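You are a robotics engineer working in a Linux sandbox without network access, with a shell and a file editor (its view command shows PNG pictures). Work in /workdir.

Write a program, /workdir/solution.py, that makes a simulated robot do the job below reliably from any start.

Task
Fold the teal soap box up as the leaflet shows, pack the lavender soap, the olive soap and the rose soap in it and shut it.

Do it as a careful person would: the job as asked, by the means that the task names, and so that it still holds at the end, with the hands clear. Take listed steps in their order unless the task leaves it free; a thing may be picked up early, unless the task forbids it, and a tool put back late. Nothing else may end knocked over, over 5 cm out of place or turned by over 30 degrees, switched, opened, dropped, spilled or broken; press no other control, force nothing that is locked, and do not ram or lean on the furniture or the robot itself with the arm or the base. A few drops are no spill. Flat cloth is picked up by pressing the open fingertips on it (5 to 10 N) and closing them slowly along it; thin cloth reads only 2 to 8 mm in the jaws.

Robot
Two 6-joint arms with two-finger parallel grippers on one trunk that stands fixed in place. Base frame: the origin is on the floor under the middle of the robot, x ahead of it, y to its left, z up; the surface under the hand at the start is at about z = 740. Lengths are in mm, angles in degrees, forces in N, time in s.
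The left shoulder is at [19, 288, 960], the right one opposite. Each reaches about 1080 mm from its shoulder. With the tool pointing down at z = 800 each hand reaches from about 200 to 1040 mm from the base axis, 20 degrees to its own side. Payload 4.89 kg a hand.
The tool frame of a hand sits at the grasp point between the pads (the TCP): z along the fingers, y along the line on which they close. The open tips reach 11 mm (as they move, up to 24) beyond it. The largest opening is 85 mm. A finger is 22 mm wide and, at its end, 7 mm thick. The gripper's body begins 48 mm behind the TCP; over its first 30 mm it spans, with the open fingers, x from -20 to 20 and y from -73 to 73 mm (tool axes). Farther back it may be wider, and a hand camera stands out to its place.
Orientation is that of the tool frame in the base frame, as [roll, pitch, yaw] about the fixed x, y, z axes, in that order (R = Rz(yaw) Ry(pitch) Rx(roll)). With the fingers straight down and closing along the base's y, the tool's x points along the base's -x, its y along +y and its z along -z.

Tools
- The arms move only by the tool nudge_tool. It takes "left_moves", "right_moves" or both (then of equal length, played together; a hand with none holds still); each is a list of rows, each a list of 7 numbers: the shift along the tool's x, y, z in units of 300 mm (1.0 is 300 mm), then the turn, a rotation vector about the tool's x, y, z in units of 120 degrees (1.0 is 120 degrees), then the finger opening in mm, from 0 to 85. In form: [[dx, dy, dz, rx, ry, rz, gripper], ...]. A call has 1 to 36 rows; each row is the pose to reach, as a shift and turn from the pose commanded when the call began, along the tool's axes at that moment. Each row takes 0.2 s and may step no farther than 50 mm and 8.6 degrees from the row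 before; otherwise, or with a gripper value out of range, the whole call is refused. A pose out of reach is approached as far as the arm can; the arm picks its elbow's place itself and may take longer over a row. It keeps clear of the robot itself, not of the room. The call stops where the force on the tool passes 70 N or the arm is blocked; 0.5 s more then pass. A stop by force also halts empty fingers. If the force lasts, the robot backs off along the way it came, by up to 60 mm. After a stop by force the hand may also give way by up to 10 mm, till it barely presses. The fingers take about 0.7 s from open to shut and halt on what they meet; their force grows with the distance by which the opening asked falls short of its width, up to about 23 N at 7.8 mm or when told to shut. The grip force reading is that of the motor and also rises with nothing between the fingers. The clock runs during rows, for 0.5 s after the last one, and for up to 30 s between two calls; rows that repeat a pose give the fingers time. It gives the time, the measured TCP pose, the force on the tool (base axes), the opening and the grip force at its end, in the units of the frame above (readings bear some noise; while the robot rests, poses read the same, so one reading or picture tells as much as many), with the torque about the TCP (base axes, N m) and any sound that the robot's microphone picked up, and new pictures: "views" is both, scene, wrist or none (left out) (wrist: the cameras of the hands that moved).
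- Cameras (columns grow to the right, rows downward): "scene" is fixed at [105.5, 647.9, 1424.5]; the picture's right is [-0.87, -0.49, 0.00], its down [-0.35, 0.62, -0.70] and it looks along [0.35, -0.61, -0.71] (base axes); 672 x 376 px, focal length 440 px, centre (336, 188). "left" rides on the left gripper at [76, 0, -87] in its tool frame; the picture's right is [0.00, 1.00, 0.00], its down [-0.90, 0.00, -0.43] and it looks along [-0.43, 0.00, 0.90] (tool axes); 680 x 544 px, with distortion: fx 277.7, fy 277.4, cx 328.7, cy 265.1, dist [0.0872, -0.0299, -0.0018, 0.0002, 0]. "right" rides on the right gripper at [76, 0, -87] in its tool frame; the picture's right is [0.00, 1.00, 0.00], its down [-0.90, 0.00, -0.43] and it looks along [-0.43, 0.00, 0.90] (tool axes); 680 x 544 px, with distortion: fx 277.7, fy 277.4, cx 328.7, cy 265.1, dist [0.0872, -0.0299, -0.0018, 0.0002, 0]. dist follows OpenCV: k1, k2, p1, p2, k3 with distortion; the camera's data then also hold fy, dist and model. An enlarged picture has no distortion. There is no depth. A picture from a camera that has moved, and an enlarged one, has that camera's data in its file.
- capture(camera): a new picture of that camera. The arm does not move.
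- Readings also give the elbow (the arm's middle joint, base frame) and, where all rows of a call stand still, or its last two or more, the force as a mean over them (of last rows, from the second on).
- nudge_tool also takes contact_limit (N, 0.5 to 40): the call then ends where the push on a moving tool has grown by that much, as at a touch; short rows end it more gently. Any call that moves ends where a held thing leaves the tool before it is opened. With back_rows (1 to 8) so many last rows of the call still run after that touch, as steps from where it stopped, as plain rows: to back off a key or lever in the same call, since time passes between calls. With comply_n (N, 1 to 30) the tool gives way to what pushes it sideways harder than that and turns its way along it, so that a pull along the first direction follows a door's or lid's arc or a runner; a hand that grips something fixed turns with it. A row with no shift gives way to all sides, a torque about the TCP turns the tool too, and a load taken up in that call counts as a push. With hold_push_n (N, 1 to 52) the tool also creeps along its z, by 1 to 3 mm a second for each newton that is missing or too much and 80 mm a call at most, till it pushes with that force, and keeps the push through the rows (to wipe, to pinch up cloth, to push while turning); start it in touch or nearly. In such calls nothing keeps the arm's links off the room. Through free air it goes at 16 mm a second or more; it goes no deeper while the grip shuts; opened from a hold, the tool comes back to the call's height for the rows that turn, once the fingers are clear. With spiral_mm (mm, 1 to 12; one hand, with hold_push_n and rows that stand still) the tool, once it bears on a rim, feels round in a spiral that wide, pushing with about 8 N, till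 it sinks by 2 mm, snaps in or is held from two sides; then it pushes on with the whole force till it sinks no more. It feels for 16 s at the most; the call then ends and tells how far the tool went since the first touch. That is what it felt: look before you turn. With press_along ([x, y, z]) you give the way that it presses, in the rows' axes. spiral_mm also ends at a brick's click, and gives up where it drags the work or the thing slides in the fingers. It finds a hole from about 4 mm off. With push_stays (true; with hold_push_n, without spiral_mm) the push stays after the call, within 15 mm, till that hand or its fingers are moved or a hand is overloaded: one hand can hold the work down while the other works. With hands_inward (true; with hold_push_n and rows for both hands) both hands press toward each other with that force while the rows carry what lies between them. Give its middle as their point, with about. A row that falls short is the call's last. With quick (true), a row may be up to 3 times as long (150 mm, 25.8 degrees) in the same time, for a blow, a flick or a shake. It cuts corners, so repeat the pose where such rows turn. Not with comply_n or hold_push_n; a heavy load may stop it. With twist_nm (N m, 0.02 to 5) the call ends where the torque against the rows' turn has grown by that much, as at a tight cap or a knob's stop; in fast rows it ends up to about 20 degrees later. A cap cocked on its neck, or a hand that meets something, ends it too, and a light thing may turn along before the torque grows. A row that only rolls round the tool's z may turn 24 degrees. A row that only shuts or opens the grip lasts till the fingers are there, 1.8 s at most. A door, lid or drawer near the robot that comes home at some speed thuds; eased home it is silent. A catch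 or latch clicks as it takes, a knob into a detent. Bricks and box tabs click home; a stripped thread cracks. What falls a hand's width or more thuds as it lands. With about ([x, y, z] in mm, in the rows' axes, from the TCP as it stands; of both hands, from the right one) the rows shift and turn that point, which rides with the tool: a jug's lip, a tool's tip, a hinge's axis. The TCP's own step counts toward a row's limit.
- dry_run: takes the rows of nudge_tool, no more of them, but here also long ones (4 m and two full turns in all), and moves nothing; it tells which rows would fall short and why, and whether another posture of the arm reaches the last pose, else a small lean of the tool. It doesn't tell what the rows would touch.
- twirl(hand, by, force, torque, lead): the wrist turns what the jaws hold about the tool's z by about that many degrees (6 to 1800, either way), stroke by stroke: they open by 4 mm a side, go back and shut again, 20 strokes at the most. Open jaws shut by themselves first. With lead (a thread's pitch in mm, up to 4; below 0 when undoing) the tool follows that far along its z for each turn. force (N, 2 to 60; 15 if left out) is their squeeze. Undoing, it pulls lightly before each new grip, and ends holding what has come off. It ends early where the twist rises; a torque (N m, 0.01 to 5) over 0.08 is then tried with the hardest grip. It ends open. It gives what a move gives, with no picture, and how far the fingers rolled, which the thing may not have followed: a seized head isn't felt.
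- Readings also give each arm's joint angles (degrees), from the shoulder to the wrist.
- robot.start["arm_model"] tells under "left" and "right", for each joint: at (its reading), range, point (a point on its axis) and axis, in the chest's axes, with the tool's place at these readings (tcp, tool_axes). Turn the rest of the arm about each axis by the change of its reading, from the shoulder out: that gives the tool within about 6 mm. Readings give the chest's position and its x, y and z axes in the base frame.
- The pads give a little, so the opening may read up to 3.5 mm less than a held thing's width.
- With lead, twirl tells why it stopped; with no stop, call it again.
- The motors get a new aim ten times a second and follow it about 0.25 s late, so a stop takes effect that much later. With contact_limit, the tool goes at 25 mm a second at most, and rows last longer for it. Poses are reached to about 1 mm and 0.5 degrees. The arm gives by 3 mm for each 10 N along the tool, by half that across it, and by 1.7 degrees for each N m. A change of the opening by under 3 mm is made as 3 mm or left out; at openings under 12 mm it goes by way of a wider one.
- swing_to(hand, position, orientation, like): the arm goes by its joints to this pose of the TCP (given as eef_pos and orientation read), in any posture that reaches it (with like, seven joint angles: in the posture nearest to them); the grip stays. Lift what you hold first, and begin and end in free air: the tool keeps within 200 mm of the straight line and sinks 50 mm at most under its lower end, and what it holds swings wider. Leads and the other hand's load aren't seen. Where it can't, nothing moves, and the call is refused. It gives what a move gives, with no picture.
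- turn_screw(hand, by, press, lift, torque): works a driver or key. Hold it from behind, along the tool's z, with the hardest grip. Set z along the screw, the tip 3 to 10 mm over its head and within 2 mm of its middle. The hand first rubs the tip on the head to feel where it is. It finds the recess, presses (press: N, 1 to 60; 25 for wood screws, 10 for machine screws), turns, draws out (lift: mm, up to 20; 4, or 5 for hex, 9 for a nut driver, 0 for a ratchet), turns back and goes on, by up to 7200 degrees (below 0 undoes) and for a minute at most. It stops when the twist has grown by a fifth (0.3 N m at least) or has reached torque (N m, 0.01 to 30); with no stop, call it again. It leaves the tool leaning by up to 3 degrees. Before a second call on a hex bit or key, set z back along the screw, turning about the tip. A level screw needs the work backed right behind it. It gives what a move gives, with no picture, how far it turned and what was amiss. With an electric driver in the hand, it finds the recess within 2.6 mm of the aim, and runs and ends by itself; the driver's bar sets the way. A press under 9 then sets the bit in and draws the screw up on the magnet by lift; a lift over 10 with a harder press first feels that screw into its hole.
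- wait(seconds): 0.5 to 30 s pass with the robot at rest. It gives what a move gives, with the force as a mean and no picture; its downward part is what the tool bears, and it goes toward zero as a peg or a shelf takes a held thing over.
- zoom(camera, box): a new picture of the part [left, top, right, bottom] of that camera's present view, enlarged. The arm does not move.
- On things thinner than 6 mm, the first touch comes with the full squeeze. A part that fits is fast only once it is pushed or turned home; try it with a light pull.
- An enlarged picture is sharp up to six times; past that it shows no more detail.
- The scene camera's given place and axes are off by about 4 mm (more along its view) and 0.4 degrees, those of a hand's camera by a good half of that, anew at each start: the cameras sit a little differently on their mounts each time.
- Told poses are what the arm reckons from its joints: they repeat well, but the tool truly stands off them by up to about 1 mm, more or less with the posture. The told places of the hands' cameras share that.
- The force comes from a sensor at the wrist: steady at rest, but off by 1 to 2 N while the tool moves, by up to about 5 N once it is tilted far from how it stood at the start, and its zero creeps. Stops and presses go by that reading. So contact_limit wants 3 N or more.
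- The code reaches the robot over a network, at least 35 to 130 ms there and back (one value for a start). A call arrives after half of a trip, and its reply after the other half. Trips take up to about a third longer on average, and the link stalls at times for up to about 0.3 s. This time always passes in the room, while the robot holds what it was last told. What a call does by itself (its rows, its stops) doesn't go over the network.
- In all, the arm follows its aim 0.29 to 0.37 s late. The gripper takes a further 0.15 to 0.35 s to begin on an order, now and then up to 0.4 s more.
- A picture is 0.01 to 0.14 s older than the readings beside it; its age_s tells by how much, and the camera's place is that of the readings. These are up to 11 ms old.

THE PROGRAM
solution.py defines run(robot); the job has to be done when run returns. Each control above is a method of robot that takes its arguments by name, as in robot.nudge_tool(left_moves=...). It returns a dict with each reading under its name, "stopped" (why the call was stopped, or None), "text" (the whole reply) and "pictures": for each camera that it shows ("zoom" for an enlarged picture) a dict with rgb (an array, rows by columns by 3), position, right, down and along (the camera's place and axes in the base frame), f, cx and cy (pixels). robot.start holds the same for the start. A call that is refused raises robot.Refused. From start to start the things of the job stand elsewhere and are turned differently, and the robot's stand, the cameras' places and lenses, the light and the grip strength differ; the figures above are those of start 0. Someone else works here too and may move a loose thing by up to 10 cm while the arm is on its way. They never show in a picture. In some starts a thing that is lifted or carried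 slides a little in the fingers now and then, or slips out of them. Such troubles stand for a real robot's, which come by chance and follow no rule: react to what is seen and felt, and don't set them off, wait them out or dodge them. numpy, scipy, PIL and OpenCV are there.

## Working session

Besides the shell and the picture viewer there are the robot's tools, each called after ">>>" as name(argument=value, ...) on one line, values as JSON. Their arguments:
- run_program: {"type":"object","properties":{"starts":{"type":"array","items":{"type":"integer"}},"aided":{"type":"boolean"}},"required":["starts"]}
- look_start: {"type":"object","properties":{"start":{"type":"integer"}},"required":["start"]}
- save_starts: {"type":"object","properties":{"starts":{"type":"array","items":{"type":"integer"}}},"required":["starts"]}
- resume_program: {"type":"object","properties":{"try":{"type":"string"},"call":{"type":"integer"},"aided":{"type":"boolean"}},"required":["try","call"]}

Start 0 reads:
clock: 0.0
left_eef_pos: [545.8, 128.1, 1015.0]
left_orientation: [-180.0, 0.0, -179.9]
left_contact_force: [0.0, 0.0, 0.0]
left_moment: [0.0, 0.0, 0.0]
left_gripper_width: 85.2
left_grip_force: 0.0
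left_joint angles: [17.3, 10.5, 0.0, 97.4, 107.9, 90.0, 17.4]
left_elbow: [132.1, 390.0, 1377.9]
right_eef_pos: [594.7, -386.0, 1050.6]
right_orientation: [-179.9, 0.0, -179.7]
right_contact_force: [0.0, 0.0, 0.0]
right_moment: [0.0, 0.0, 0.0]
right_gripper_width: 85.2
right_grip_force: 0.1
right_joint angles: [-10.8, 5.0, 0.0, 98.4, 103.4, 90.1, -11.1]
right_elbow: [97.9, -420.1, 1383.1]
chest position: [0.2, -0.1, 960.0]
chest axes: [[1.0, 0.0004, 0.0], [-0.0004, 1.0, 0.0], [0.0, 0.0, 1.0]]
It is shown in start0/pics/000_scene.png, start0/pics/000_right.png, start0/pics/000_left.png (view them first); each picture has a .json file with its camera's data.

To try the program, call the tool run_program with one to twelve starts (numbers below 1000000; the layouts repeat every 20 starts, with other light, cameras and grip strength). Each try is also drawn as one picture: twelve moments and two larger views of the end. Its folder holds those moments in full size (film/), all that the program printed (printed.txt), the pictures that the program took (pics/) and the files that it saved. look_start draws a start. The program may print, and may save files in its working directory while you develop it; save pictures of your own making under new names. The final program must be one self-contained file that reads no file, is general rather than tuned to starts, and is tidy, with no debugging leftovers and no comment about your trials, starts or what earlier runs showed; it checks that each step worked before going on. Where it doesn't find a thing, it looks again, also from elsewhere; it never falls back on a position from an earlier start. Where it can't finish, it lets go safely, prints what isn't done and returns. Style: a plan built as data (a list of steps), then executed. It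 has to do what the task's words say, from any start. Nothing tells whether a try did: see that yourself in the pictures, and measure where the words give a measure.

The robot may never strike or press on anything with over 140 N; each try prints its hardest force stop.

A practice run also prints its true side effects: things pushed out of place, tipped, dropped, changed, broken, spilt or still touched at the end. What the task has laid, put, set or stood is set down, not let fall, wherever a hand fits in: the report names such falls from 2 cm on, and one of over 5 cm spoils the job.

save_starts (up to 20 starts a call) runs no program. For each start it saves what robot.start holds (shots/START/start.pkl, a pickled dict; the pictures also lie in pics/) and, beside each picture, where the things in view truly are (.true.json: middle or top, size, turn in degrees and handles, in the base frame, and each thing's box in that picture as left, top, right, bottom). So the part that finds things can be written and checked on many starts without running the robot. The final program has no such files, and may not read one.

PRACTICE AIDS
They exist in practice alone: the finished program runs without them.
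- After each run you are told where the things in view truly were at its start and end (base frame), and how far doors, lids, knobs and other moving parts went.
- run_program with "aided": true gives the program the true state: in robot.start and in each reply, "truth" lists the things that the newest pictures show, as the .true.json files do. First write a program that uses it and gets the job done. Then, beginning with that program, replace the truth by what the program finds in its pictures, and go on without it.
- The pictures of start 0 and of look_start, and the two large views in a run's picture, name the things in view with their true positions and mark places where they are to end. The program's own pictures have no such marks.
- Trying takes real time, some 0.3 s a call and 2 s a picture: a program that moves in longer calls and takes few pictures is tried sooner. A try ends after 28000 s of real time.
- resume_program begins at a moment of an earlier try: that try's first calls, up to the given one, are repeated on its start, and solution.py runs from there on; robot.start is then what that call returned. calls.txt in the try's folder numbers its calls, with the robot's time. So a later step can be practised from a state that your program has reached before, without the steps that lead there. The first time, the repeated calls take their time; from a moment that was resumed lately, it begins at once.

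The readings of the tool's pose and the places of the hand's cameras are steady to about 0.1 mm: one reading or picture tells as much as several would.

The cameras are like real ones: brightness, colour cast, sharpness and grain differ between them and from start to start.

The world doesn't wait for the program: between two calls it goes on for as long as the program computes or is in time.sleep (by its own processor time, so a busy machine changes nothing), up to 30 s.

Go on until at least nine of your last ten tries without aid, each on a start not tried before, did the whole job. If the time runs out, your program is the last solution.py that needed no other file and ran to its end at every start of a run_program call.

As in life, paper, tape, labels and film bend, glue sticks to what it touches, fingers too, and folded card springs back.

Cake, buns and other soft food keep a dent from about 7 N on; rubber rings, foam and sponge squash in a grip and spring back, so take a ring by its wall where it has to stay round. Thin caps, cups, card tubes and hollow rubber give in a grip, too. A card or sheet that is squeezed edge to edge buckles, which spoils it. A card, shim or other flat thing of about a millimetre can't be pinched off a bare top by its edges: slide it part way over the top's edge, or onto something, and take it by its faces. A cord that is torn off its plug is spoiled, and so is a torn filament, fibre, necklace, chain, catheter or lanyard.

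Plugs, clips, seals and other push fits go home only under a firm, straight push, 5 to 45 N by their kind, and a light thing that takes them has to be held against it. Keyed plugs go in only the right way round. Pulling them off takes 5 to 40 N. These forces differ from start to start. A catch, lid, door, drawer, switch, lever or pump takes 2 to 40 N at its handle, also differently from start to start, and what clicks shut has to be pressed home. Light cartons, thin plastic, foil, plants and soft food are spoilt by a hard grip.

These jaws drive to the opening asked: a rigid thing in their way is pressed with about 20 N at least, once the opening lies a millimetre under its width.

```bash
cd /workdir; ls -laR . | head -50; cat start0/pics/*.json; nproc; free -g; python3 -c "import numpy, scipy, cv2, PIL; print(numpy.__version__, scipy.__version__, cv2.__version__, PIL.__version__)"; python3 --version
```

```text
.:
total 16
drwxr-xr-x  4 agent agent 4096 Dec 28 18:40 .
drwxr-xr-x 22 root  root  4096 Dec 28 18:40 ..
drwxr-xr-x  2 agent agent 4096 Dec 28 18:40 pics
drwxr-xr-x  3 agent agent 4096 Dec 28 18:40 start0

./pics:
total 8
drwxr-xr-x 2 agent agent 4096 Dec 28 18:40 .
drwxr-xr-x 4 agent agent 4096 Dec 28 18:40 ..

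./start0:
total 12
drwxr-xr-x 3 agent agent 4096 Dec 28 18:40 .
drwxr-xr-x 4 agent agent 4096 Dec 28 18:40 ..
drwxr-xr-x 2 agent agent 4096 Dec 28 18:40 pics

./start0/pics:
total 1352
drwxr-xr-x 2 agent agent   4096 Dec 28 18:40 .
drwxr-xr-x 3 agent agent   4096 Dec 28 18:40 ..
-rw-r--r-- 1 agent agent    271 Jan  1  1970 000_left.json
-rw-r--r-- 1 agent agent 497379 Jan  1  1970 000_left.png
-rw-r--r-- 1 agent agent    274 Jan  1  1970 000_right.json
-rw-r--r-- 1 agent agent 448864 Jan  1  1970 000_right.png
-rw-r--r-- 1 agent agent    197 Jan  1  1970 000_scene.json
-rw-r--r-- 1 agent agent 412112 Jan  1  1970 000_scene.png
{"position": [470.0, 127.8, 1103.0], "right": [-0.0011, 1.0, 0.0004], "down": [0.9026, 0.0009, 0.4305], "along": [0.4305, 0.0009, -0.9026], "f": 277.7, "cx": 328.7, "cy": 265.1, "fy": 277.4, "dist": [0.0872, -0.0299, -0.0018, 0.0002, 0], "model": "radial", "age_s": 0.04}{"position": [520.1, -386.4, 1137.2], "right": [-0.0048, 1.0, -0.0007], "down": [0.9023, 0.0046, 0.4311], "along": [0.4311, 0.0014, -0.9024], "f": 277.7, "cx": 328.7, "cy": 265.1, "fy": 277.4, "dist": [0.0872, -0.0299, -0.0018, 0.0002, 0], "model": "radial", "age_s": 0.047}{"position": [105.5, 647.9, 1424.5], "right": [-0.8711, -0.4912, 0.0], "down": [-0.3494, 0.6197, -0.7028], "along": [0.3452, -0.6121, -0.7114], "f": 439.9, "cx": 336.0, "cy": 188.0, "age_s": 0.045}2
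               total        used        free      shared  buff/cache   available
Mem:               3           0           3           0           0           3
Swap:              0           0           0
2.3.5 1.16.1 4.12.0 12.3.0
Python 3.13.15
```

View /workdir/start0/pics/000_scene.png

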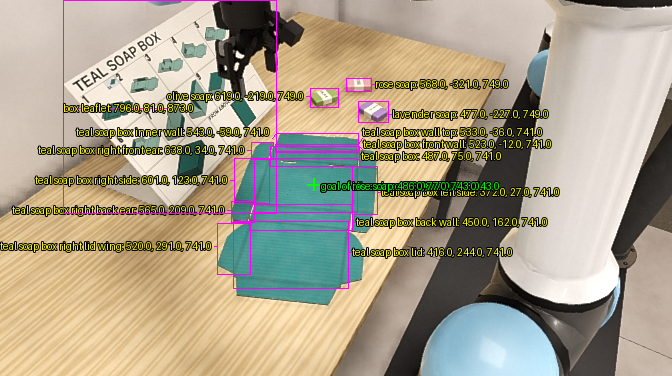

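View /workdir/start0/pics/000_right.png

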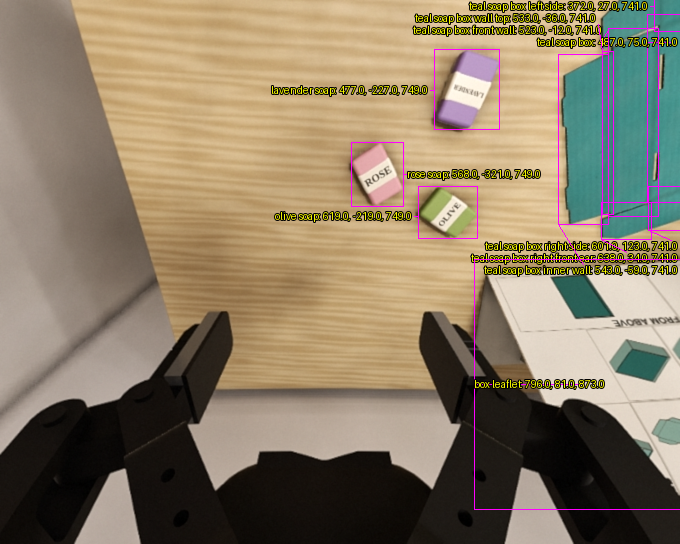

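View /workdir/start0/pics/000_left.png

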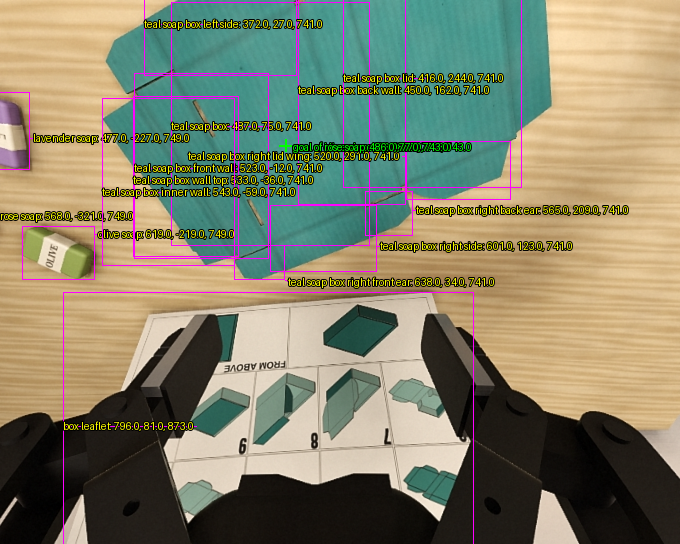

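>>> save_starts(starts=[0,1,2,3,4,5,6,7,8,9,10,11,12,13,14,15,16,17,18,19])

```text
shots/0: start.pkl, pics/000_scene.true.json, pics/000_right.true.json, pics/000_left.true.json
shots/1: start.pkl, pics/000_scene.true.json, pics/000_right.true.json, pics/000_left.true.json
shots/2: start.pkl, pics/000_scene.true.json, pics/000_right.true.json, pics/000_left.true.json
shots/3: start.pkl, pics/000_scene.true.json, pics/000_right.true.json, pics/000_left.true.json
shots/4: start.pkl, pics/000_scene.true.json, pics/000_right.true.json, pics/000_left.true.json
shots/5: start.pkl, pics/000_scene.true.json, pics/000_right.true.json, pics/000_left.true.json
shots/6: start.pkl, pics/000_scene.true.json, pics/000_right.true.json, pics/000_left.true.json
shots/7: start.pkl, pics/000_scene.true.json, pics/000_right.true.json, pics/000_left.true.json
shots/8: start.pkl, pics/000_scene.true.json, pics/000_right.true.json, pics/000_left.true.json
shots/9: start.pkl, pics/000_scene.true.json, pics/000_right.true.json, pics/000_left.true.json
shots/10: start.pkl, pics/000_scene.true.json, pics/000_right.true.json, pics/000_left.true.json
shots/11: start.pkl, pics/000_scene.true.json, pics/000_right.true.json, pics/000_left.true.json
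shots/12: start.pkl, pics/000_scene.true.json, pics/000_right.true.json, pics/000_left.true.json
shots/13: start.pkl, pics/000_scene.true.json, pics/000_right.true.json, pics/000_left.true.json
shots/14: start.pkl, pics/000_scene.true.json, pics/000_right.true.json, pics/000_left.true.json
shots/15: start.pkl, pics/000_scene.true.json, pics/000_right.true.json, pics/000_left.true.json
shots/16: start.pkl, pics/000_scene.true.json, pics/000_right.true.json, pics/000_left.true.json
shots/17: start.pkl, pics/000_scene.true.json, pics/000_right.true.json, pics/000_left.true.json
shots/18: start.pkl, pics/000_scene.true.json, pics/000_right.true.json, pics/000_left.true.json
shots/19: start.pkl, pics/000_scene.true.json, pics/000_right.true.json, pics/000_left.true.json
```

```bash
cd /workdir; ls shots/0 shots/0/pics; cat shots/0/pics/000_scene.true.json; echo; python3 -c "
import pickle
s=pickle.load(open('shots/0/start.pkl','rb'))
for k,v in s.items():
    if k=='pictures':
        for c,p in v.items(): print(c,{a:(b if a!='rgb' else b.shape) for a,b in p.items()})
    else: print(k,':',v)
"
```

```text
shots/0:
pics
start.pkl

shots/0/pics:
000_left.json
000_left.png
000_left.true.json
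000_right.json
000_right.png
000_right.true.json
000_scene.json
000_scene.png
000_scene.true.json
{"time_s": 0.0, "things": [{"name": "teal soap box", "centre": [487.0, 75.0, 741.0], "size": [203.0, 143.0, 3.0], "yaw": 23.0, "tilt": 0, "foot_top_z": [740.0, 743.0], "box": [254, 158, 357, 212]}, {"name": "lavender soap", "centre": [477.0, -227.0, 749.0], "size": [68.0, 44.0, 19.0], "yaw": 165.0, "tilt": 0, "foot_top_z": [740.0, 759.0], "box": [358, 101, 388, 122]}, {"name": "teal soap box inside", "top": [486.0, 77.0, 743.0], "size": [176.0, 106.0], "yaw": 23.0}, {"name": "olive soap", "centre": [619.0, -219.0, 749.0], "size": [68.0, 44.0, 19.0], "yaw": 57.0, "tilt": 0, "foot_top_z": [740.0, 759.0], "box": [310, 88, 338, 107]}, {"name": "rose soap", "centre": [568.0, -321.0, 749.0], "size": [68.0, 44.0, 19.0], "yaw": 32.0, "tilt": 0, "foot_top_z": [740.0, 759.0], "box": [346, 78, 371, 91]}, {"name": "teal soap box right side", "centre": [601.0, 123.0, 741.0], "moves": "turns", "axis": [0.39, -0.92, 0.0], "pivot": [580.0, 114.0, 741.0], "now": 0.0, "shut_open": [90.0, 0.0], "box": [234, 158, 269, 203]}, {"name": "teal soap box right back ear", "centre": [565.0, 209.0, 741.0], "handles": [[553.0, 225.0, 741.0]], "moves": "turns", "axis": [0.92, 0.39, 0.0], "pivot": [575.0, 186.0, 741.0], "now": 0.0, "shut_open": [90.0, 0.0], "box": [231, 201, 254, 222]}, {"name": "teal soap box back wall", "centre": [450.0, 162.0, 741.0], "moves": "turns", "axis": [0.92, 0.39, 0.0], "pivot": [459.0, 141.0, 741.0], "now": -0.0, "shut_open": [90.0, 0.0], "box": [249, 204, 352, 230]}, {"name": "teal soap box right front ear", "centre": [638.0, 34.0, 741.0], "handles": [[643.0, 12.0, 741.0]], "moves": "turns", "axis": [-0.92, -0.39, 0.0], "pivot": [628.0, 61.0, 741.0], "now": -0.0, "shut_open":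 [90.0, 0.0], "box": [251, 142, 273, 159]}, {"name": "teal soap box front wall", "centre": [523.0, -12.0, 741.0], "moves": "turns", "axis": [-0.92, -0.39, 0.0], "pivot": [514.0, 9.0, 741.0], "now": -0.0, "shut_open": [90.0, 0.0], "box": [270, 146, 359, 166]}, {"name": "box leaflet", "centre": [796.0, 81.0, 873.0], "size": [420.0, 193.0, 265.0], "yaw": -85.0, "tilt": 0, "foot_top_z": [740.0, 1005.0], "box": [63, 0, 276, 213]}, {"name": "teal soap box wall top", "centre": [533.0, -36.0, 741.0], "moves": "turns", "axis": [-0.92, -0.39, 0.0], "pivot": [532.0, -32.0, 741.0], "now": -0.0, "shut_open": [90.0, 0.0], "box": [275, 144, 358, 152]}, {"name": "teal soap box right lid wing", "centre": [520.0, 291.0, 741.0], "handles": [[527.0, 305.0, 741.0]], "moves": "turns", "axis": [0.39, -0.92, 0.0], "pivot": [505.0, 282.0, 741.0], "now": 0.0, "shut_open": [90.0, 0.0], "box": [217, 223, 250, 274]}, {"name": "teal soap box lid", "centre": [416.0, 244.0, 741.0], "moves": "turns", "axis": [0.92, 0.39, 0.0], "pivot": [441.0, 183.0, 741.0], "now": 0.0, "shut_open": [90.0, 0.0], "box": [233, 221, 348, 288]}, {"name": "teal soap box inner wall", "centre": [543.0, -59.0, 741.0], "handles": [[548.0, -72.0, 741.0]], "moves": "turns", "axis": [-0.92, -0.39, 0.0], "pivot": [534.0, -39.0, 741.0], "now": 0.0, "shut_open": [90.0, 0.0], "box": [276, 133, 358, 151]}, {"name": "teal soap box left side", "centre": [372.0, 27.0, 741.0], "moves": "turns", "axis": [-0.39, 0.92, 0.0], "pivot": [393.0, 36.0, 741.0], "now": 0.0, "shut_open": [90.0, 0.0], "box": [352, 166, 377, 214]}]}
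stopped : None
text : clock: 0.0
left_eef_pos: [545.8, 128.1, 1015.0]
left_orientation: [-180.0, 0.0, -179.9]
left_contact_force: [0.0, 0.0, 0.0]
left_moment: [0.0, 0.0, 0.0]
left_gripper_width: 85.2
left_grip_force: 0.0
left_joint angles: [17.3, 10.5, 0.0, 97.4, 107.9, 90.0, 17.4]
left_elbow: [132.1, 390.0, 1377.9]
right_eef_pos: [594.7, -386.0, 1050.6]
right_orientation: [-179.9, 0.0, -179.7]
right_contact_force: [0.0, 0.0, 0.0]
right_moment: [0.0, 0.0, 0.0]
right_gripper_width: 85.2
right_grip_force: 0.1
right_joint angles: [-10.8, 5.0, 0.0, 98.4, 103.4, 90.1, -11.1]
right_elbow: [97.9, -420.1, 1383.1]
chest position: [0.2, -0.1, 960.0]
chest axes: [[1.0, 0.0004, 0.0], [-0.0004, 1.0, 0.0], [0.0, 0.0, 1.0]]
clock : 0.0
left_eef_pos : [545.8, 128.1, 1015.0]
left_orientation : [-180.0, 0.0, -179.9]
left_contact_force : [0.0, 0.0, 0.0]
left_moment : [0.0, 0.0, 0.0]
left_gripper_width : 85.2
left_grip_force : 0.0
left_joint angles : [17.3, 10.5, 0.0, 97.4, 107.9, 90.0, 17.4]
left_elbow : [132.1, 390.0, 1377.9]
right_eef_pos : [594.7, -386.0, 1050.6]
right_orientation : [-179.9, 0.0, -179.7]
right_contact_force : [0.0, 0.0, 0.0]
right_moment : [0.0, 0.0, 0.0]
right_gripper_width : 85.2
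right_grip_force : 0.1
right_joint angles : [-10.8, 5.0, 0.0, 98.4, 103.4, 90.1, -11.1]
right_elbow : [97.9, -420.1, 1383.1]
chest position : [0.2, -0.1, 960.0]
chest axes : [[1.0, 0.0004, 0.0], [-0.0004, 1.0, 0.0], [0.0, 0.0, 1.0]]
scene {'position': array([ 105.5,  647.9, 1424.5]), 'right': array([-0.8711, -0.4912,  0.    ]), 'down': array([-0.3494,  0.6197, -0.7028]), 'along': array([ 0.3452, -0.6121, -0.7114]), 'f': 439.9, 'cx': 336.0, 'cy': 188.0, 'age_s': 0.045, 'rgb': (376, 672, 3)}
right {'position': array([ 520.1, -386.4, 1137.2]), 'right': array([-4.8e-03,  1.0e+00, -7.0e-04]), 'down': array([0.9023, 0.0046, 0.4311]), 'along': array([ 0.4311,  0.0014, -0.9024]), 'f': 277.7, 'cx': 328.7, 'cy': 265.1, 'fy': 277.4, 'dist': array([ 0.0872, -0.0299, -0.0018,  0.0002,  0.    ]), 'model': 'radial', 'age_s': 0.047, 'rgb': (544, 680, 3)}
left {'position': array([ 470. ,  127.8, 1103. ]), 'right': array([-1.1e-03,  1.0e+00,  4.0e-04]), 'down': array([9.026e-01, 9.000e-04, 4.305e-01]), 'along': array([ 4.305e-01,  9.000e-04, -9.026e-01]), 'f': 277.7, 'cx': 328.7, 'cy': 265.1, 'fy': 277.4, 'dist': array([ 0.0872, -0.0299, -0.0018,  0.0002,  0.    ]), 'model': 'radial', 'age_s': 0.04, 'rgb': (544, 680, 3)}
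arm_model : {'left': {'at': [17.35, 10.54, 0.0, 97.36, 107.88, 89.98, 17.39], 'range': [[-170.0, 170.0], [-95.0, 112.0], [0.0, 0.0], [2.0, 164.0], [-66.0, 273.0], [-170.0, 170.0], [-175.0, 175.0]], 'point': [[60.0, 420.0, 0.0], [18.9, 288.3, 0.0], [18.9, 288.3, 0.0], [132.1, 390.1, 417.8], [488.2, 278.9, 297.3], [450.3, 157.7, 297.3], [545.7, 127.9, 197.3]], 'axis': [[0.0, 0.0, -1.0], [0.2981, 0.9545, 0.0], [0.0, 0.0, 0.0], [0.2981, 0.9545, 0.0], [-0.2981, -0.9545, 0.0], [0.9545, -0.2981, -0.0004], [0.0005, 0.0002, 1.0]], 'slides': [False, False, False, False, False, False, False], 'tcp': [545.7, 127.8, 55.2], 'tool_axes': [[-1.0, -0.0009, 0.0005], [-0.0009, 1.0, -0.0002], [-0.0005, -0.0002, -1.0]]}, 'right': {'at': [-10.84, 5.04, 0.0, 98.37, 103.42, 90.06, -11.1], 'range': [[-170.0, 170.0], [-95.0, 112.0], [0.0, 0.0], [2.0, 164.0], [-66.0, 273.0], [-170.0, 170.0], [-175.0, 175.0]], 'point': [[60.0, -420.0, 0.0], [86.0, -284.5, 0.0], [86.0, -284.5, 0.0], [98.0, -420.1, 423.4], [472.5, -491.9, 332.5], [496.4, -367.2, 332.5], [594.6, -386.1, 232.5]], 'axis': [[0.0, 0.0, 1.0], [0.1882, 0.9821, 0.0], [0.0, 0.0, 0.0], [0.1882, 0.9821, 0.0], [-0.1882, -0.9821, 0.0], [-0.9821, 0.1882, -0.0003], [0.0001, -0.0011, -1.0]], 'slides': [False, False, False, False, False, False, False], 'tcp': [594.6, -386.2, 90.5], 'tool_axes': [[-1.0, -0.0044, -0.0001], [-0.0044, 1.0, -0.0011], [0.0001, -0.0011, -1.0]]}}
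```

```bash
cd /workdir; cat > /tmp/m.py <<'E'
from PIL import Image
for cam in ['scene']:
    ims=[Image.open(f'shots/{i}/pics/000_{cam}.png') for i in range(20)]
    w,h=ims[0].size
    for part in range(2):
        M=Image.new('RGB',(w*3,h*4))
        for k in range(10):
            M.paste(ims[part*10+k],((k%3)*w,(k//3)*h))
        M.save(f'/tmp/{cam}_{part}.png')
E
python3 /tmp/m.py
python3 - <<'E'
import json,glob,pickle
for i in range(20):
    d={}
    for c in ['scene','left','right']:
        for t in json.load(open(f'/workdir/shots/{i}/pics/000_{c}.true.json'))['things']:
            d[t['name']]=t
    s=pickle.load(open(f'/workdir/shots/{i}/start.pkl','rb'))
    print(i,s['left_eef_pos'],s['right_eef_pos'],s['pictures']['scene']['position'])
    for n,t in d.items():
        if 'size' in t: print('   ',n,t.get('centre',t.get('top')),t['size'],t['yaw'])
E
```

```text
0 [545.8, 128.1, 1015.0] [594.7, -386.0, 1050.6] [ 105.5  647.9 1424.5]
    teal soap box [487.0, 75.0, 741.0] [203.0, 143.0, 3.0] 23.0
    lavender soap [477.0, -227.0, 749.0] [68.0, 44.0, 19.0] 165.0
    teal soap box inside [486.0, 77.0, 743.0] [176.0, 106.0] 23.0
    olive soap [619.0, -219.0, 749.0] [68.0, 44.0, 19.0] 57.0
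    rose soap [568.0, -321.0, 749.0] [68.0, 44.0, 19.0] 32.0
    box leaflet [796.0, 81.0, 873.0] [420.0, 193.0, 265.0] -85.0
1 [682.7, 306.6, 999.0] [561.8, -242.8, 1077.5] [ 378.7 -159.5 1780.4]
    teal soap box [602.0, 139.0, 741.0] [203.0, 143.0, 3.0] -2.0
    lavender soap [445.0, -235.0, 749.0] [68.0, 44.0, 19.0] -113.0
    teal soap box inside [602.0, 141.0, 743.0] [176.0, 106.0] -2.0
    olive soap [505.0, -77.0, 749.0] [68.0, 44.0, 19.0] 75.0
    rose soap [629.0, -114.0, 749.0] [68.0, 44.0, 19.0] 95.0
    box leaflet [906.0, 167.0, 873.0] [420.0, 193.0, 265.0] -87.0
2 [523.5, 201.0, 1044.8] [538.1, -156.6, 1065.2] [ 194.  1081.6 1642. ]
    teal soap box [582.0, 191.0, 741.0] [203.0, 143.0, 3.0] -32.0
    lavender soap [459.0, -95.0, 749.0] [68.0, 44.0, 19.0] 18.0
    teal soap box inside [583.0, 192.0, 743.0] [176.0, 106.0] -32.0
    olive soap [609.0, -99.0, 749.0] [68.0, 44.0, 19.0] 163.0
    rose soap [745.0, -104.0, 749.0] [68.0, 44.0, 19.0] 99.0
3 [555.5, 75.4, 1058.5] [549.5, -397.6, 981.0] [ 256.4  694.1 1352.6]
    teal soap box [534.0, 33.0, 741.0] [203.0, 143.0, 3.0] 21.0
    lavender soap [403.0, -207.0, 749.0] [68.0, 44.0, 19.0] 162.0
    teal soap box inside [533.0, 35.0, 743.0] [176.0, 106.0] 21.0
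    olive soap [400.0, -334.0, 749.0] [68.0, 44.0, 19.0] -162.0
    rose soap [621.0, -293.0, 749.0] [68.0, 44.0, 19.0] 55.0
4 [536.1, 163.7, 998.8] [569.8, -373.6, 1051.5] [ 400.9 1135.8 1534.1]
    teal soap box [401.0, 91.0, 741.0] [203.0, 143.0, 3.0] 24.0
    lavender soap [444.0, -246.0, 749.0] [68.0, 44.0, 19.0] -110.0
    teal soap box inside [400.0, 93.0, 743.0] [176.0, 106.0] 24.0
    olive soap [400.0, -138.0, 749.0] [68.0, 44.0, 19.0] -155.0
    rose soap [550.0, -152.0, 749.0] [68.0, 44.0, 19.0] 164.0
    box leaflet [779.0, 130.0, 873.0] [420.0, 193.0, 265.0] -110.0
5 [626.0, 151.4, 1044.9] [575.9, -385.0, 1044.9] [ 540.2  751.3 1372.9]
    teal soap box [533.0, 91.0, 741.0] [203.0, 143.0, 3.0] 6.0
    lavender soap [431.0, -232.0, 749.0] [68.0, 44.0, 19.0] 89.0
    teal soap box inside [533.0, 93.0, 743.0] [176.0, 106.0] 6.0
    olive soap [475.0, -116.0, 749.0] [68.0, 44.0, 19.0] -18.0
    rose soap [525.0, -255.0, 749.0] [68.0, 44.0, 19.0] 43.0
    box leaflet [860.0, 64.0, 873.0] [420.0, 193.0, 265.0] -104.0
6 [646.2, 201.4, 1070.4] [656.1, -349.3, 1076.3] [ 155.7  936.6 1778.4]
    teal soap box [522.0, 85.0, 741.0] [203.0, 143.0, 3.0] -18.0
    lavender soap [437.0, -147.0, 749.0] [68.0, 44.0, 19.0] 102.0
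    teal soap box inside [522.0, 87.0, 743.0] [176.0, 106.0] -18.0
    olive soap [412.0, -274.0, 749.0] [68.0, 44.0, 19.0] -109.0
    rose soap [636.0, -92.0, 749.0] [68.0, 44.0, 19.0] 17.0
    box leaflet [828.0, 243.0, 873.0] [420.0, 193.0, 265.0] -103.0
7 [555.9, 70.4, 1067.3] [536.7, -332.8, 999.0] [  41.1 -616.2 1330.1]
    teal soap box [501.0, 14.0, 741.0] [203.0, 143.0, 3.0] -14.0
    lavender soap [393.0, -211.0, 749.0] [68.0, 44.0, 19.0] -126.0
    teal soap box inside [501.0, 16.0, 743.0] [176.0, 106.0] -14.0
    olive soap [491.0, -248.0, 749.0] [68.0, 44.0, 19.0] 126.0
    rose soap [630.0, -223.0, 749.0] [68.0, 44.0, 19.0] 150.0
8 [624.0, 238.3, 997.1] [670.1, -322.4, 981.1] [ 175.1 1853.8 2155.8]
    teal soap box [512.0, 172.0, 741.0] [203.0, 143.0, 3.0] 28.0
    lavender soap [558.0, -86.0, 749.0] [68.0, 44.0, 19.0] 15.0
    teal soap box inside [511.0, 174.0, 743.0] [176.0, 106.0] 28.0
    olive soap [424.0, -76.0, 749.0] [68.0, 44.0, 19.0] -166.0
    rose soap [559.0, -295.0, 749.0] [68.0, 44.0, 19.0] 110.0
    box leaflet [901.0, 92.0, 873.0] [420.0, 193.0, 265.0] -108.0
9 [631.9, 145.7, 1009.9] [529.2, -367.5, 1074.6] [ 293.7 -444.5 1625.9]
    teal soap box [447.0, 84.0, 741.0] [203.0, 143.0, 3.0] -20.0
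    lavender soap [610.0, -259.0, 749.0] [68.0, 44.0, 19.0] 93.0
    teal soap box inside [448.0, 86.0, 743.0] [176.0, 106.0] -20.0
    olive soap [509.0, -173.0, 749.0] [68.0, 44.0, 19.0] 67.0
    rose soap [681.0, -165.0, 749.0] [68.0, 44.0, 19.0] 139.0
    box leaflet [904.0, 2.0, 873.0] [420.0, 193.0, 265.0] -90.0
10 [556.3, 70.2, 1021.3] [535.3, -482.8, 1018.0] [  48.   643.8 1453.1]
    teal soap box [445.0, -35.0, 741.0] [203.0, 143.0, 3.0] 0.0
    lavender soap [360.0, -290.0, 749.0] [68.0, 44.0, 19.0] 50.0
    teal soap box inside [445.0, -33.0, 743.0] [176.0, 106.0] 0.0
    olive soap [611.0, -320.0, 749.0] [68.0, 44.0, 19.0] 108.0
    rose soap [611.0, -222.0, 749.0] [68.0, 44.0, 19.0] -158.0
    box leaflet [745.0, 173.0, 873.0] [420.0, 193.0, 265.0] -97.0
11 [620.5, 261.3, 1007.5] [538.3, -157.9, 1038.0] [  38.2 -618.7 1370.6]
    teal soap box [444.0, 170.0, 741.0] [203.0, 143.0, 3.0] 0.0
    lavender soap [320.0, -171.0, 749.0] [68.0, 44.0, 19.0] 114.0
    teal soap box inside [444.0, 172.0, 743.0] [176.0, 106.0] 0.0
    olive soap [503.0, -140.0, 749.0] [68.0, 44.0, 19.0] 78.0
    rose soap [415.0, -69.0, 749.0] [68.0, 44.0, 19.0] -143.0
    box leaflet [767.0, 224.0, 873.0] [420.0, 193.0, 265.0] -74.0
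12 [508.3, 237.0, 1026.5] [571.6, -269.4, 1023.1] [ 118.5 -376.9 1581.1]
    teal soap box [521.0, 120.0, 741.0] [203.0, 143.0, 3.0] 9.0
    lavender soap [380.0, -107.0, 749.0] [68.0, 44.0, 19.0] -105.0
    teal soap box inside [521.0, 122.0, 743.0] [176.0, 106.0] 9.0
    olive soap [593.0, -227.0, 749.0] [68.0, 44.0, 19.0] 177.0
    rose soap [671.0, -65.0, 749.0] [68.0, 44.0, 19.0] -109.0
13 [617.9, 245.6, 1043.5] [597.6, -310.3, 1028.1] [  64.7  790.1 1399.3]
    teal soap box [361.0, 157.0, 741.0] [203.0, 143.0, 3.0] -19.0
    lavender soap [344.0, -122.0, 749.0] [68.0, 44.0, 19.0] 81.0
    teal soap box inside [361.0, 159.0, 743.0] [176.0, 106.0] -19.0
    olive soap [328.0, -266.0, 749.0] [68.0, 44.0, 19.0] -106.0
    rose soap [539.0, -142.0, 749.0] [68.0, 44.0, 19.0] 172.0
    box leaflet [724.0, 51.0, 873.0] [420.0, 193.0, 265.0] -88.0
14 [568.4, 172.5, 1000.8] [559.6, -279.8, 1013.3] [ 344.7  710.7 1483.4]
    teal soap box [576.0, 82.0, 741.0] [203.0, 143.0, 3.0] -3.0
    lavender soap [392.0, -198.0, 749.0] [68.0, 44.0, 19.0] -109.0
    teal soap box inside [576.0, 84.0, 743.0] [176.0, 106.0] -3.0
    olive soap [625.0, -177.0, 749.0] [68.0, 44.0, 19.0] 68.0
    rose soap [312.0, -84.0, 749.0] [68.0, 44.0, 19.0] -157.0
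15 [594.1, 431.2, 978.9] [556.4, -64.2, 1021.9] [  72.4  812.4 1433. ]
    teal soap box [475.0, 259.0, 741.0] [203.0, 143.0, 3.0] 15.0
    lavender soap [327.0, -66.0, 749.0] [68.0, 44.0, 19.0] 169.0
    teal soap box inside [475.0, 260.0, 743.0] [176.0, 106.0] 15.0
    olive soap [364.0, -239.0, 749.0] [68.0, 44.0, 19.0] -33.0
    rose soap [440.0, 18.0, 749.0] [68.0, 44.0, 19.0] 112.0
    box leaflet [785.0, 103.0, 873.0] [420.0, 193.0, 265.0] -107.0
16 [617.4, 140.9, 1036.7] [554.0, -347.6, 1049.5] [ 199.8 -168.8 2055.5]
    teal soap box [512.0, 34.0, 741.0] [203.0, 143.0, 3.0] -4.0
    lavender soap [417.0, -161.0, 749.0] [68.0, 44.0, 19.0] 152.0
    teal soap box inside [512.0, 36.0, 743.0] [176.0, 106.0] -4.0
    olive soap [523.0, -198.0, 749.0] [68.0, 44.0, 19.0] -16.0
    rose soap [554.0, -286.0, 749.0] [68.0, 44.0, 19.0] 61.0
    box leaflet [832.0, 44.0, 873.0] [420.0, 193.0, 265.0] -85.0
17 [502.7, 331.0, 1014.3] [544.8, -133.0, 1070.0] [ -16.7 -462.  1922.6]
    teal soap box [518.0, 233.0, 741.0] [203.0, 143.0, 3.0] 30.0
    lavender soap [309.0, 4.0, 749.0] [68.0, 44.0, 19.0] 69.0
    teal soap box inside [517.0, 234.0, 743.0] [176.0, 106.0] 30.0
    olive soap [361.0, -124.0, 749.0] [68.0, 44.0, 19.0] 139.0
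    rose soap [566.0, -22.0, 749.0] [68.0, 44.0, 19.0] -113.0
18 [669.1, 151.1, 997.6] [590.2, -398.6, 990.8] [ 326.9  660.2 1509.9]
    teal soap box [414.0, 82.0, 741.0] [203.0, 143.0, 3.0] -7.0
    lavender soap [592.0, -183.0, 749.0] [68.0, 44.0, 19.0] -20.0
    teal soap box inside [414.0, 84.0, 743.0] [176.0, 106.0] -7.0
    olive soap [508.0, -263.0, 749.0] [68.0, 44.0, 19.0] -166.0
    rose soap [339.0, -178.0, 749.0] [68.0, 44.0, 19.0] -153.0
    box leaflet [743.0, 143.0, 873.0] [420.0, 193.0, 265.0] -100.0
19 [523.8, 199.3, 1010.3] [598.3, -264.3, 990.8] [  53.9  760.6 1378.3]
    teal soap box [449.0, 138.0, 741.0] [203.0, 143.0, 3.0] 19.0
    lavender soap [373.0, -92.0, 749.0] [68.0, 44.0, 19.0] 34.0
    teal soap box inside [449.0, 139.0, 743.0] [176.0, 106.0] 19.0
    olive soap [479.0, -172.0, 749.0] [68.0, 44.0, 19.0] 138.0
    rose soap [599.0, -230.0, 749.0] [68.0, 44.0, 19.0] 71.0
    box leaflet [789.0, 78.0, 873.0] [420.0, 193.0, 265.0] -95.0
```

View /tmp/scene_0.png

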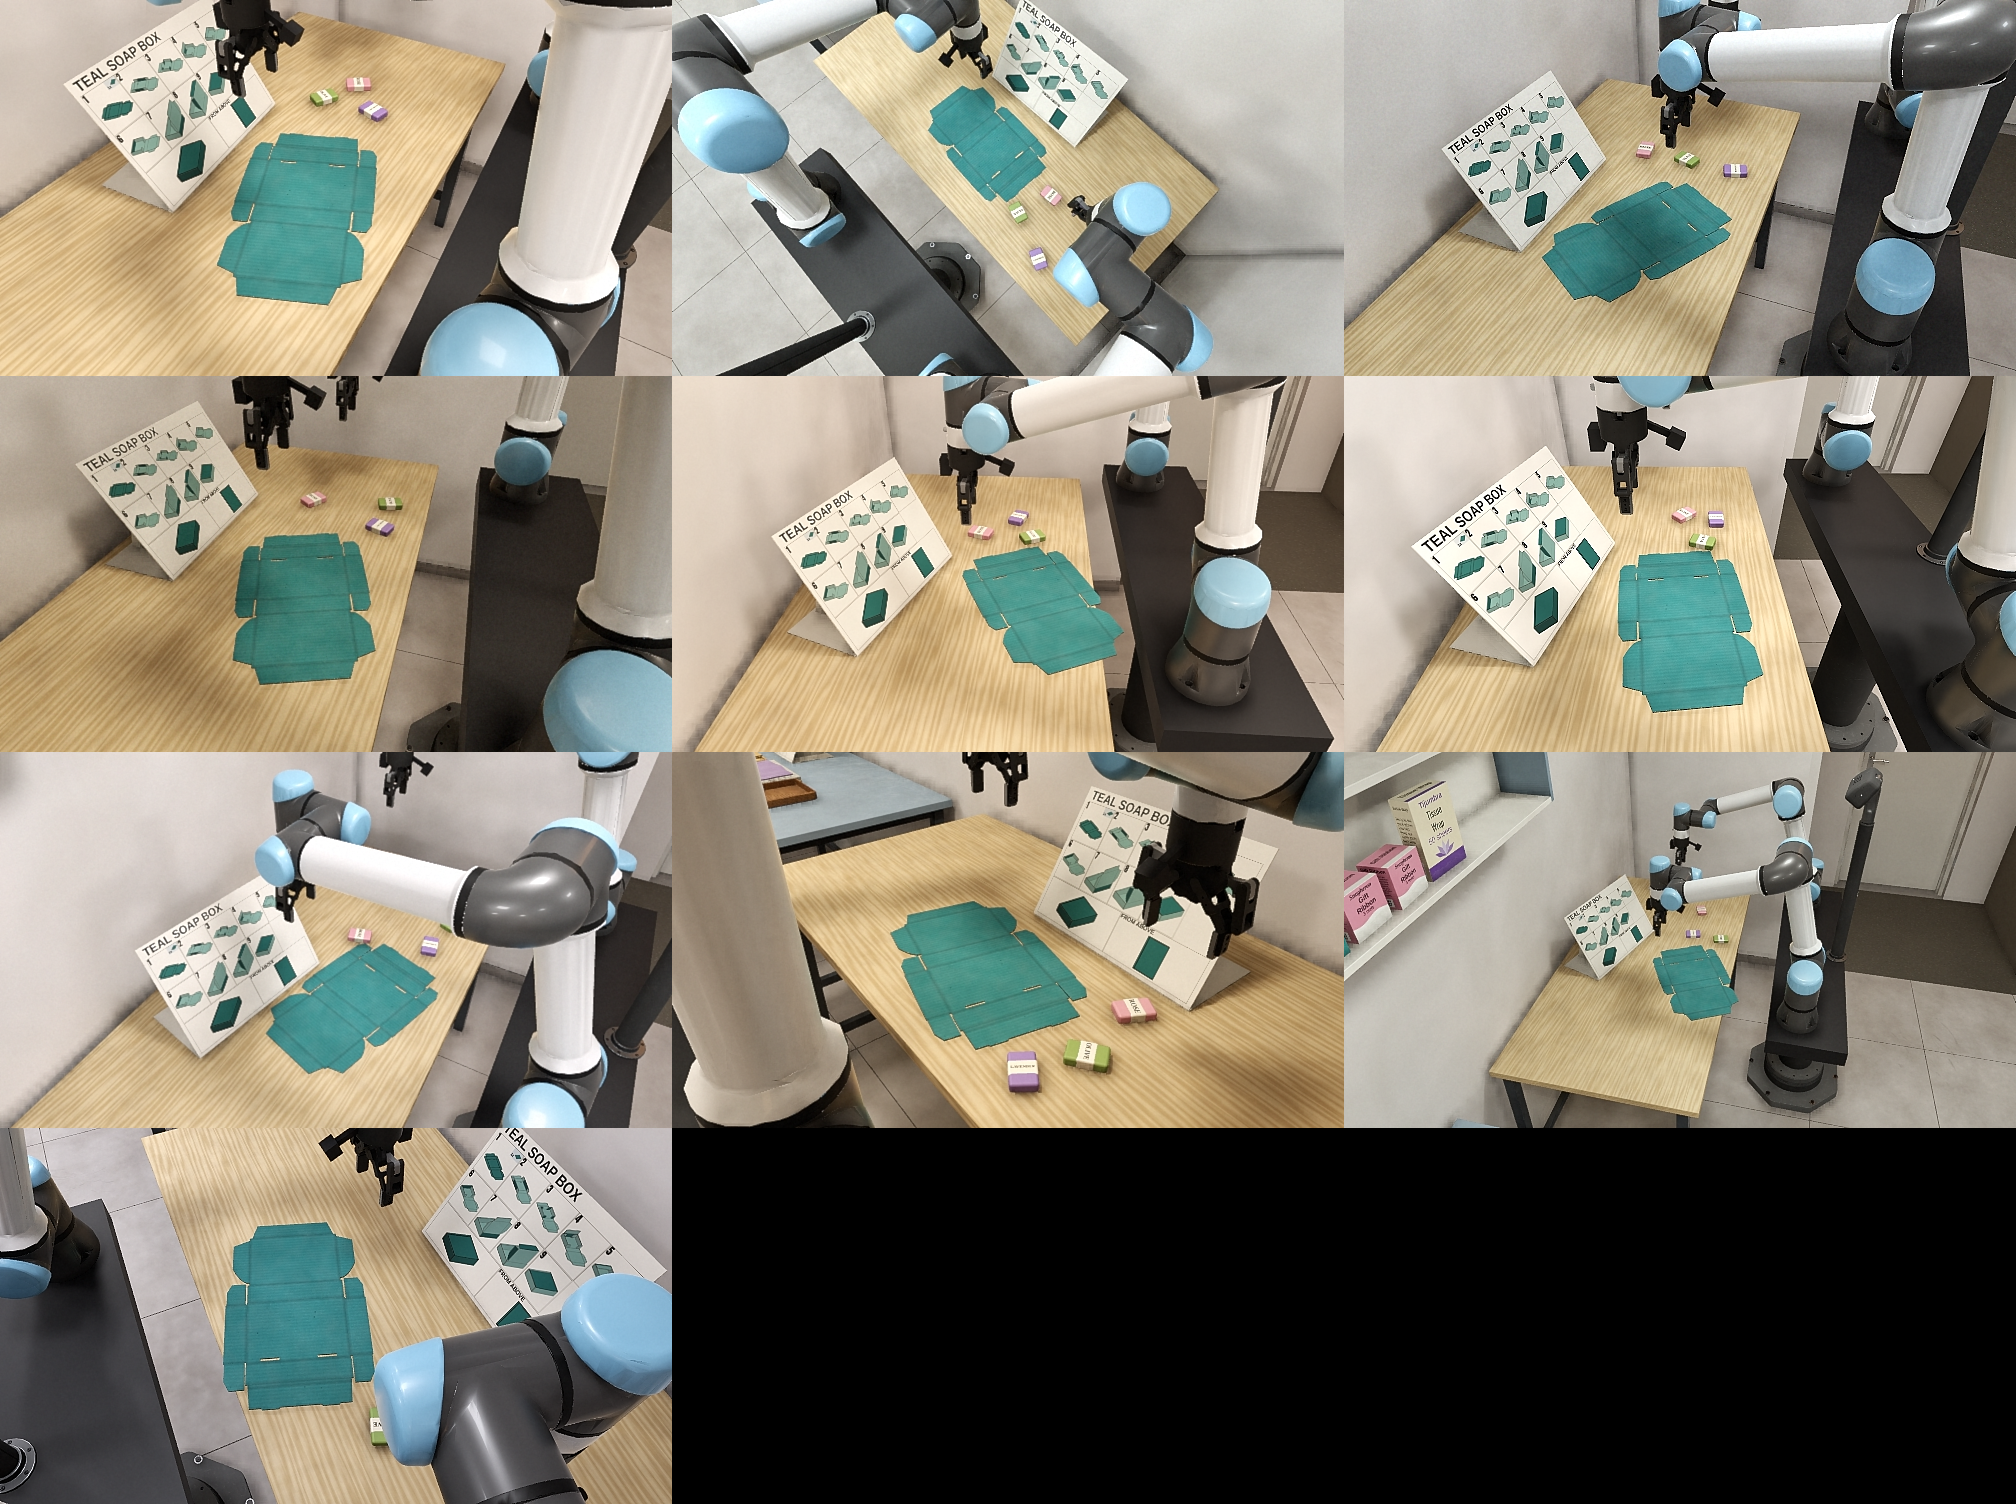

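View /tmp/scene_1.png

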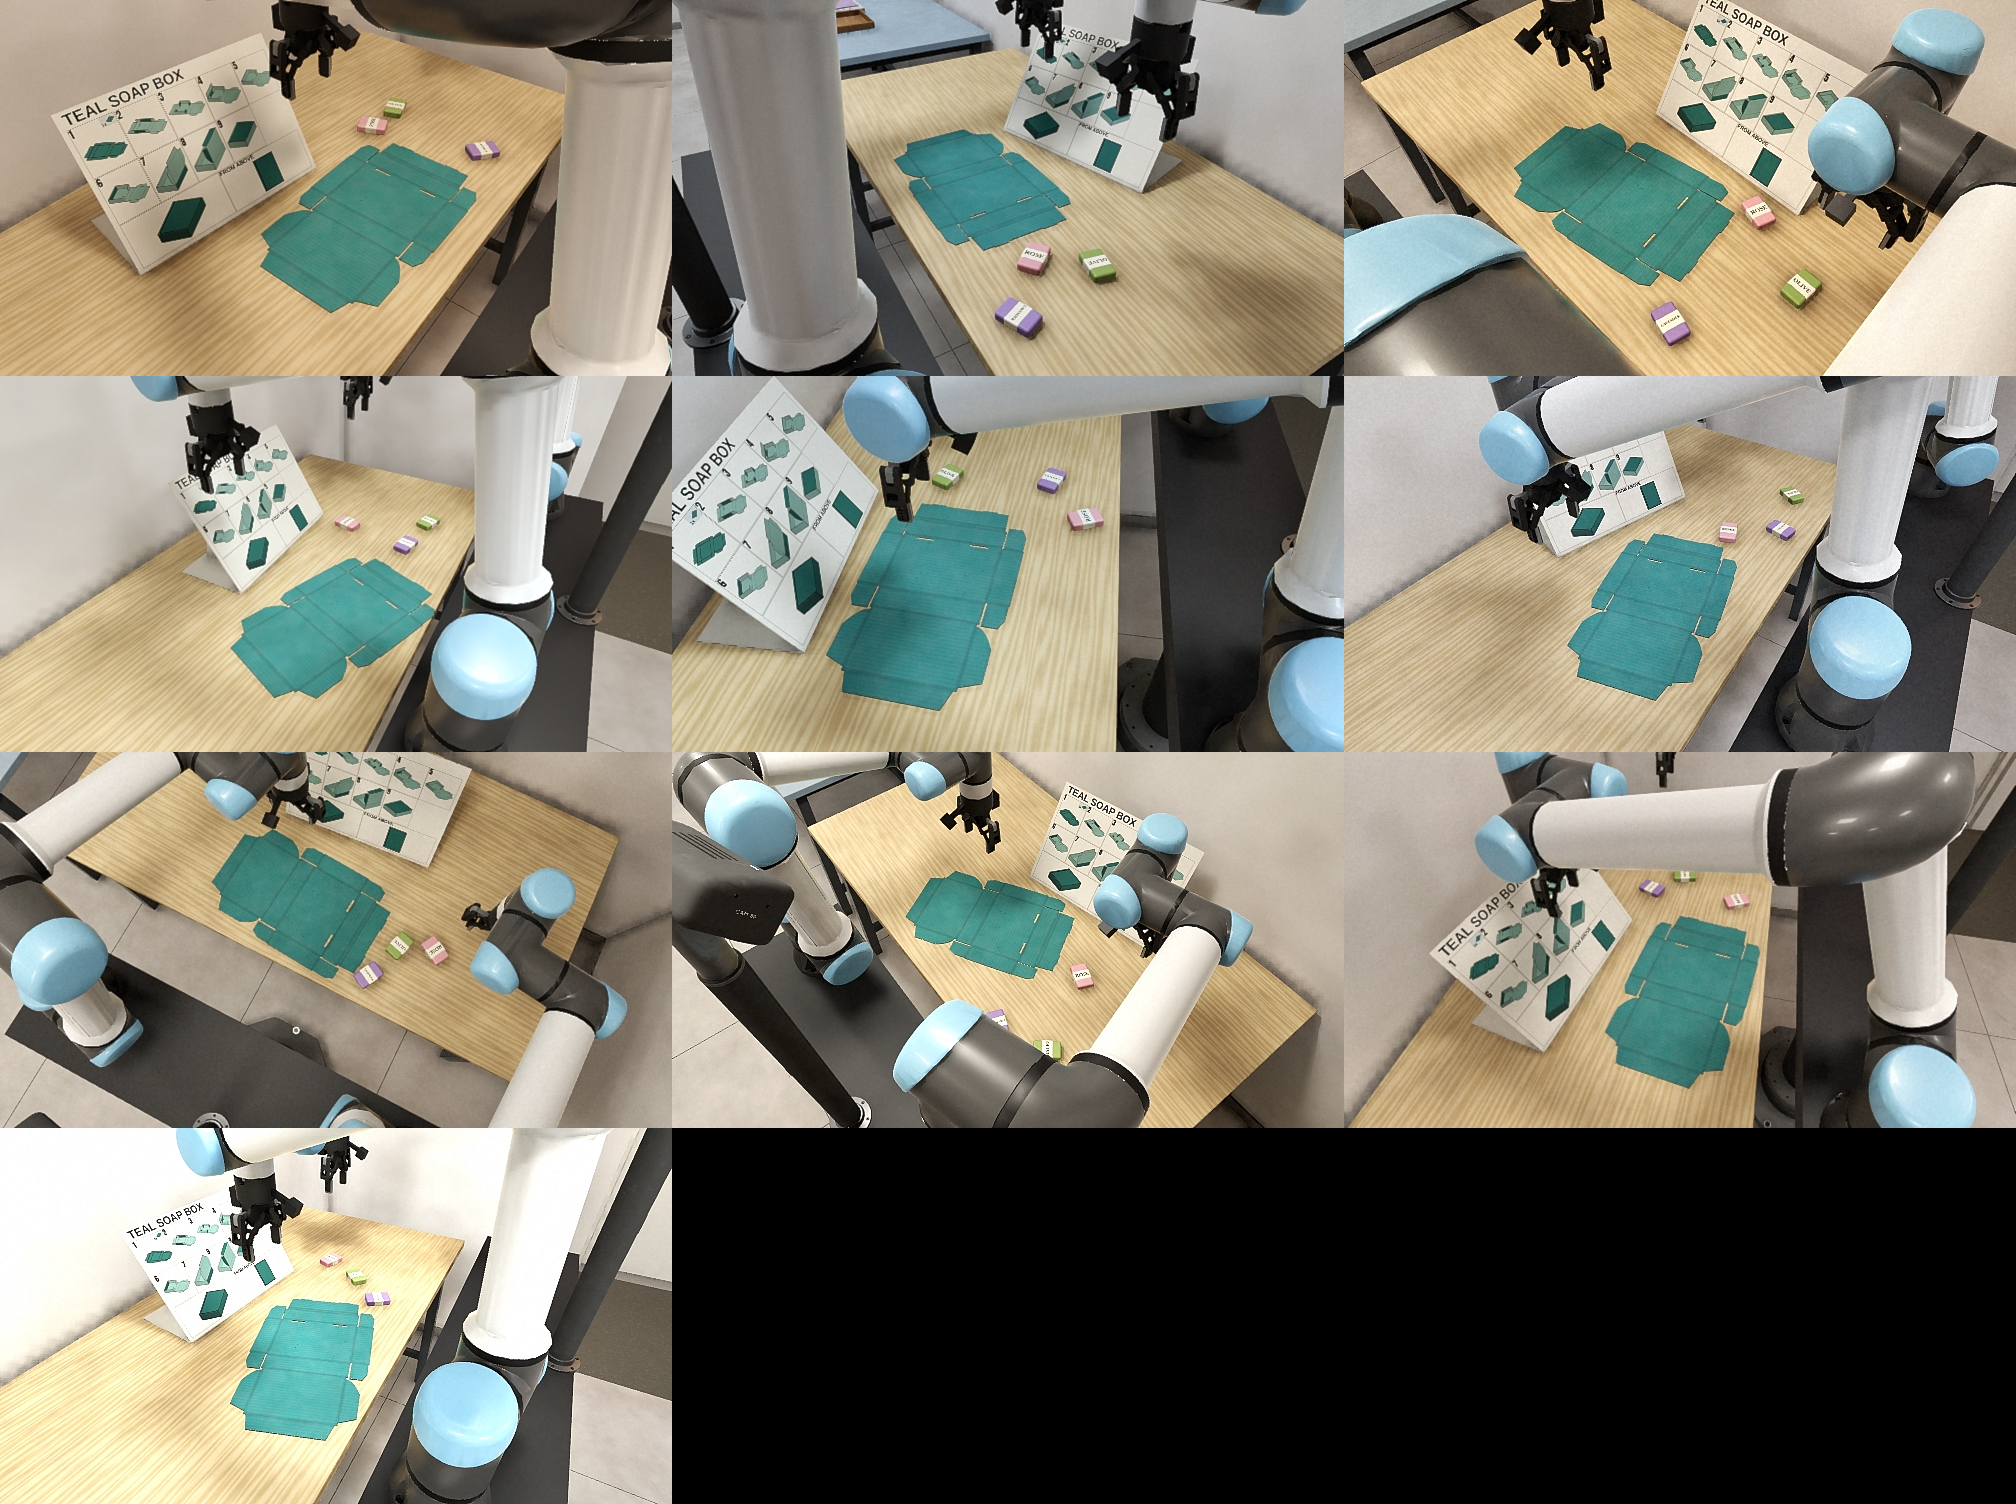

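```bash
cd /workdir; cat > solution.py <<'E'
import numpy as np, pickle
from PIL import Image
from scipy.spatial.transform import Rotation as Rot

def pose(r,h):
    return np.array(r[h+'_eef_pos'],float), Rot.from_euler('xyz',r[h+'_orientation'],degrees=True).as_matrix()

def goto(robot,r,h,p,R,g=85,views='none'):
    p0,R0=pose(r,h)
    d=R0.T@(np.array(p)-p0); w=Rot.from_matrix(R0.T@R).as_rotvec(degrees=True)
    n=int(max(np.linalg.norm(d)/30,np.linalg.norm(w)/7))+1
    rows=[[*(d*k/n/300),*(w*k/n/120),g] for k in range(1,n+1)]
    return robot.nudge_tool(**{h+'_moves':[[float(x) for x in q] for q in rows]},views=views)

def run(robot):
    r=robot.start
    print(r['truth'])
    out={}
    down=np.diag([-1.,1,-1])
    # look at the leaflet
    R=Rot.from_euler('y',-32,degrees=True).as_matrix()@down
    r=goto(robot,r,'left',[560,190,1040],R,views='both')
    print(r['text'])
    out['a']=r['pictures']
    for k,b in enumerate([[130,60,530,380],[130,60,340,228],[320,60,530,228],[130,170,340,338],[320,170,530,338]]):
        z=robot.zoom(camera='left',box=b); out['z%d'%k]=z['pictures']
        print(z['text'])
    R=Rot.from_euler('y',25.5,degrees=True).as_matrix()@down
    r=goto(robot,r,'left',[470,50,1000],R,views='both')
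    print(r['text'])
    out['b']=r['pictures']
    z=robot.zoom(camera='left',box=[60,80,600,480]); out['zb']=z['pictures']
    pickle.dump(out,open('out.pkl','wb'))
E
```

```text
(no output)
```

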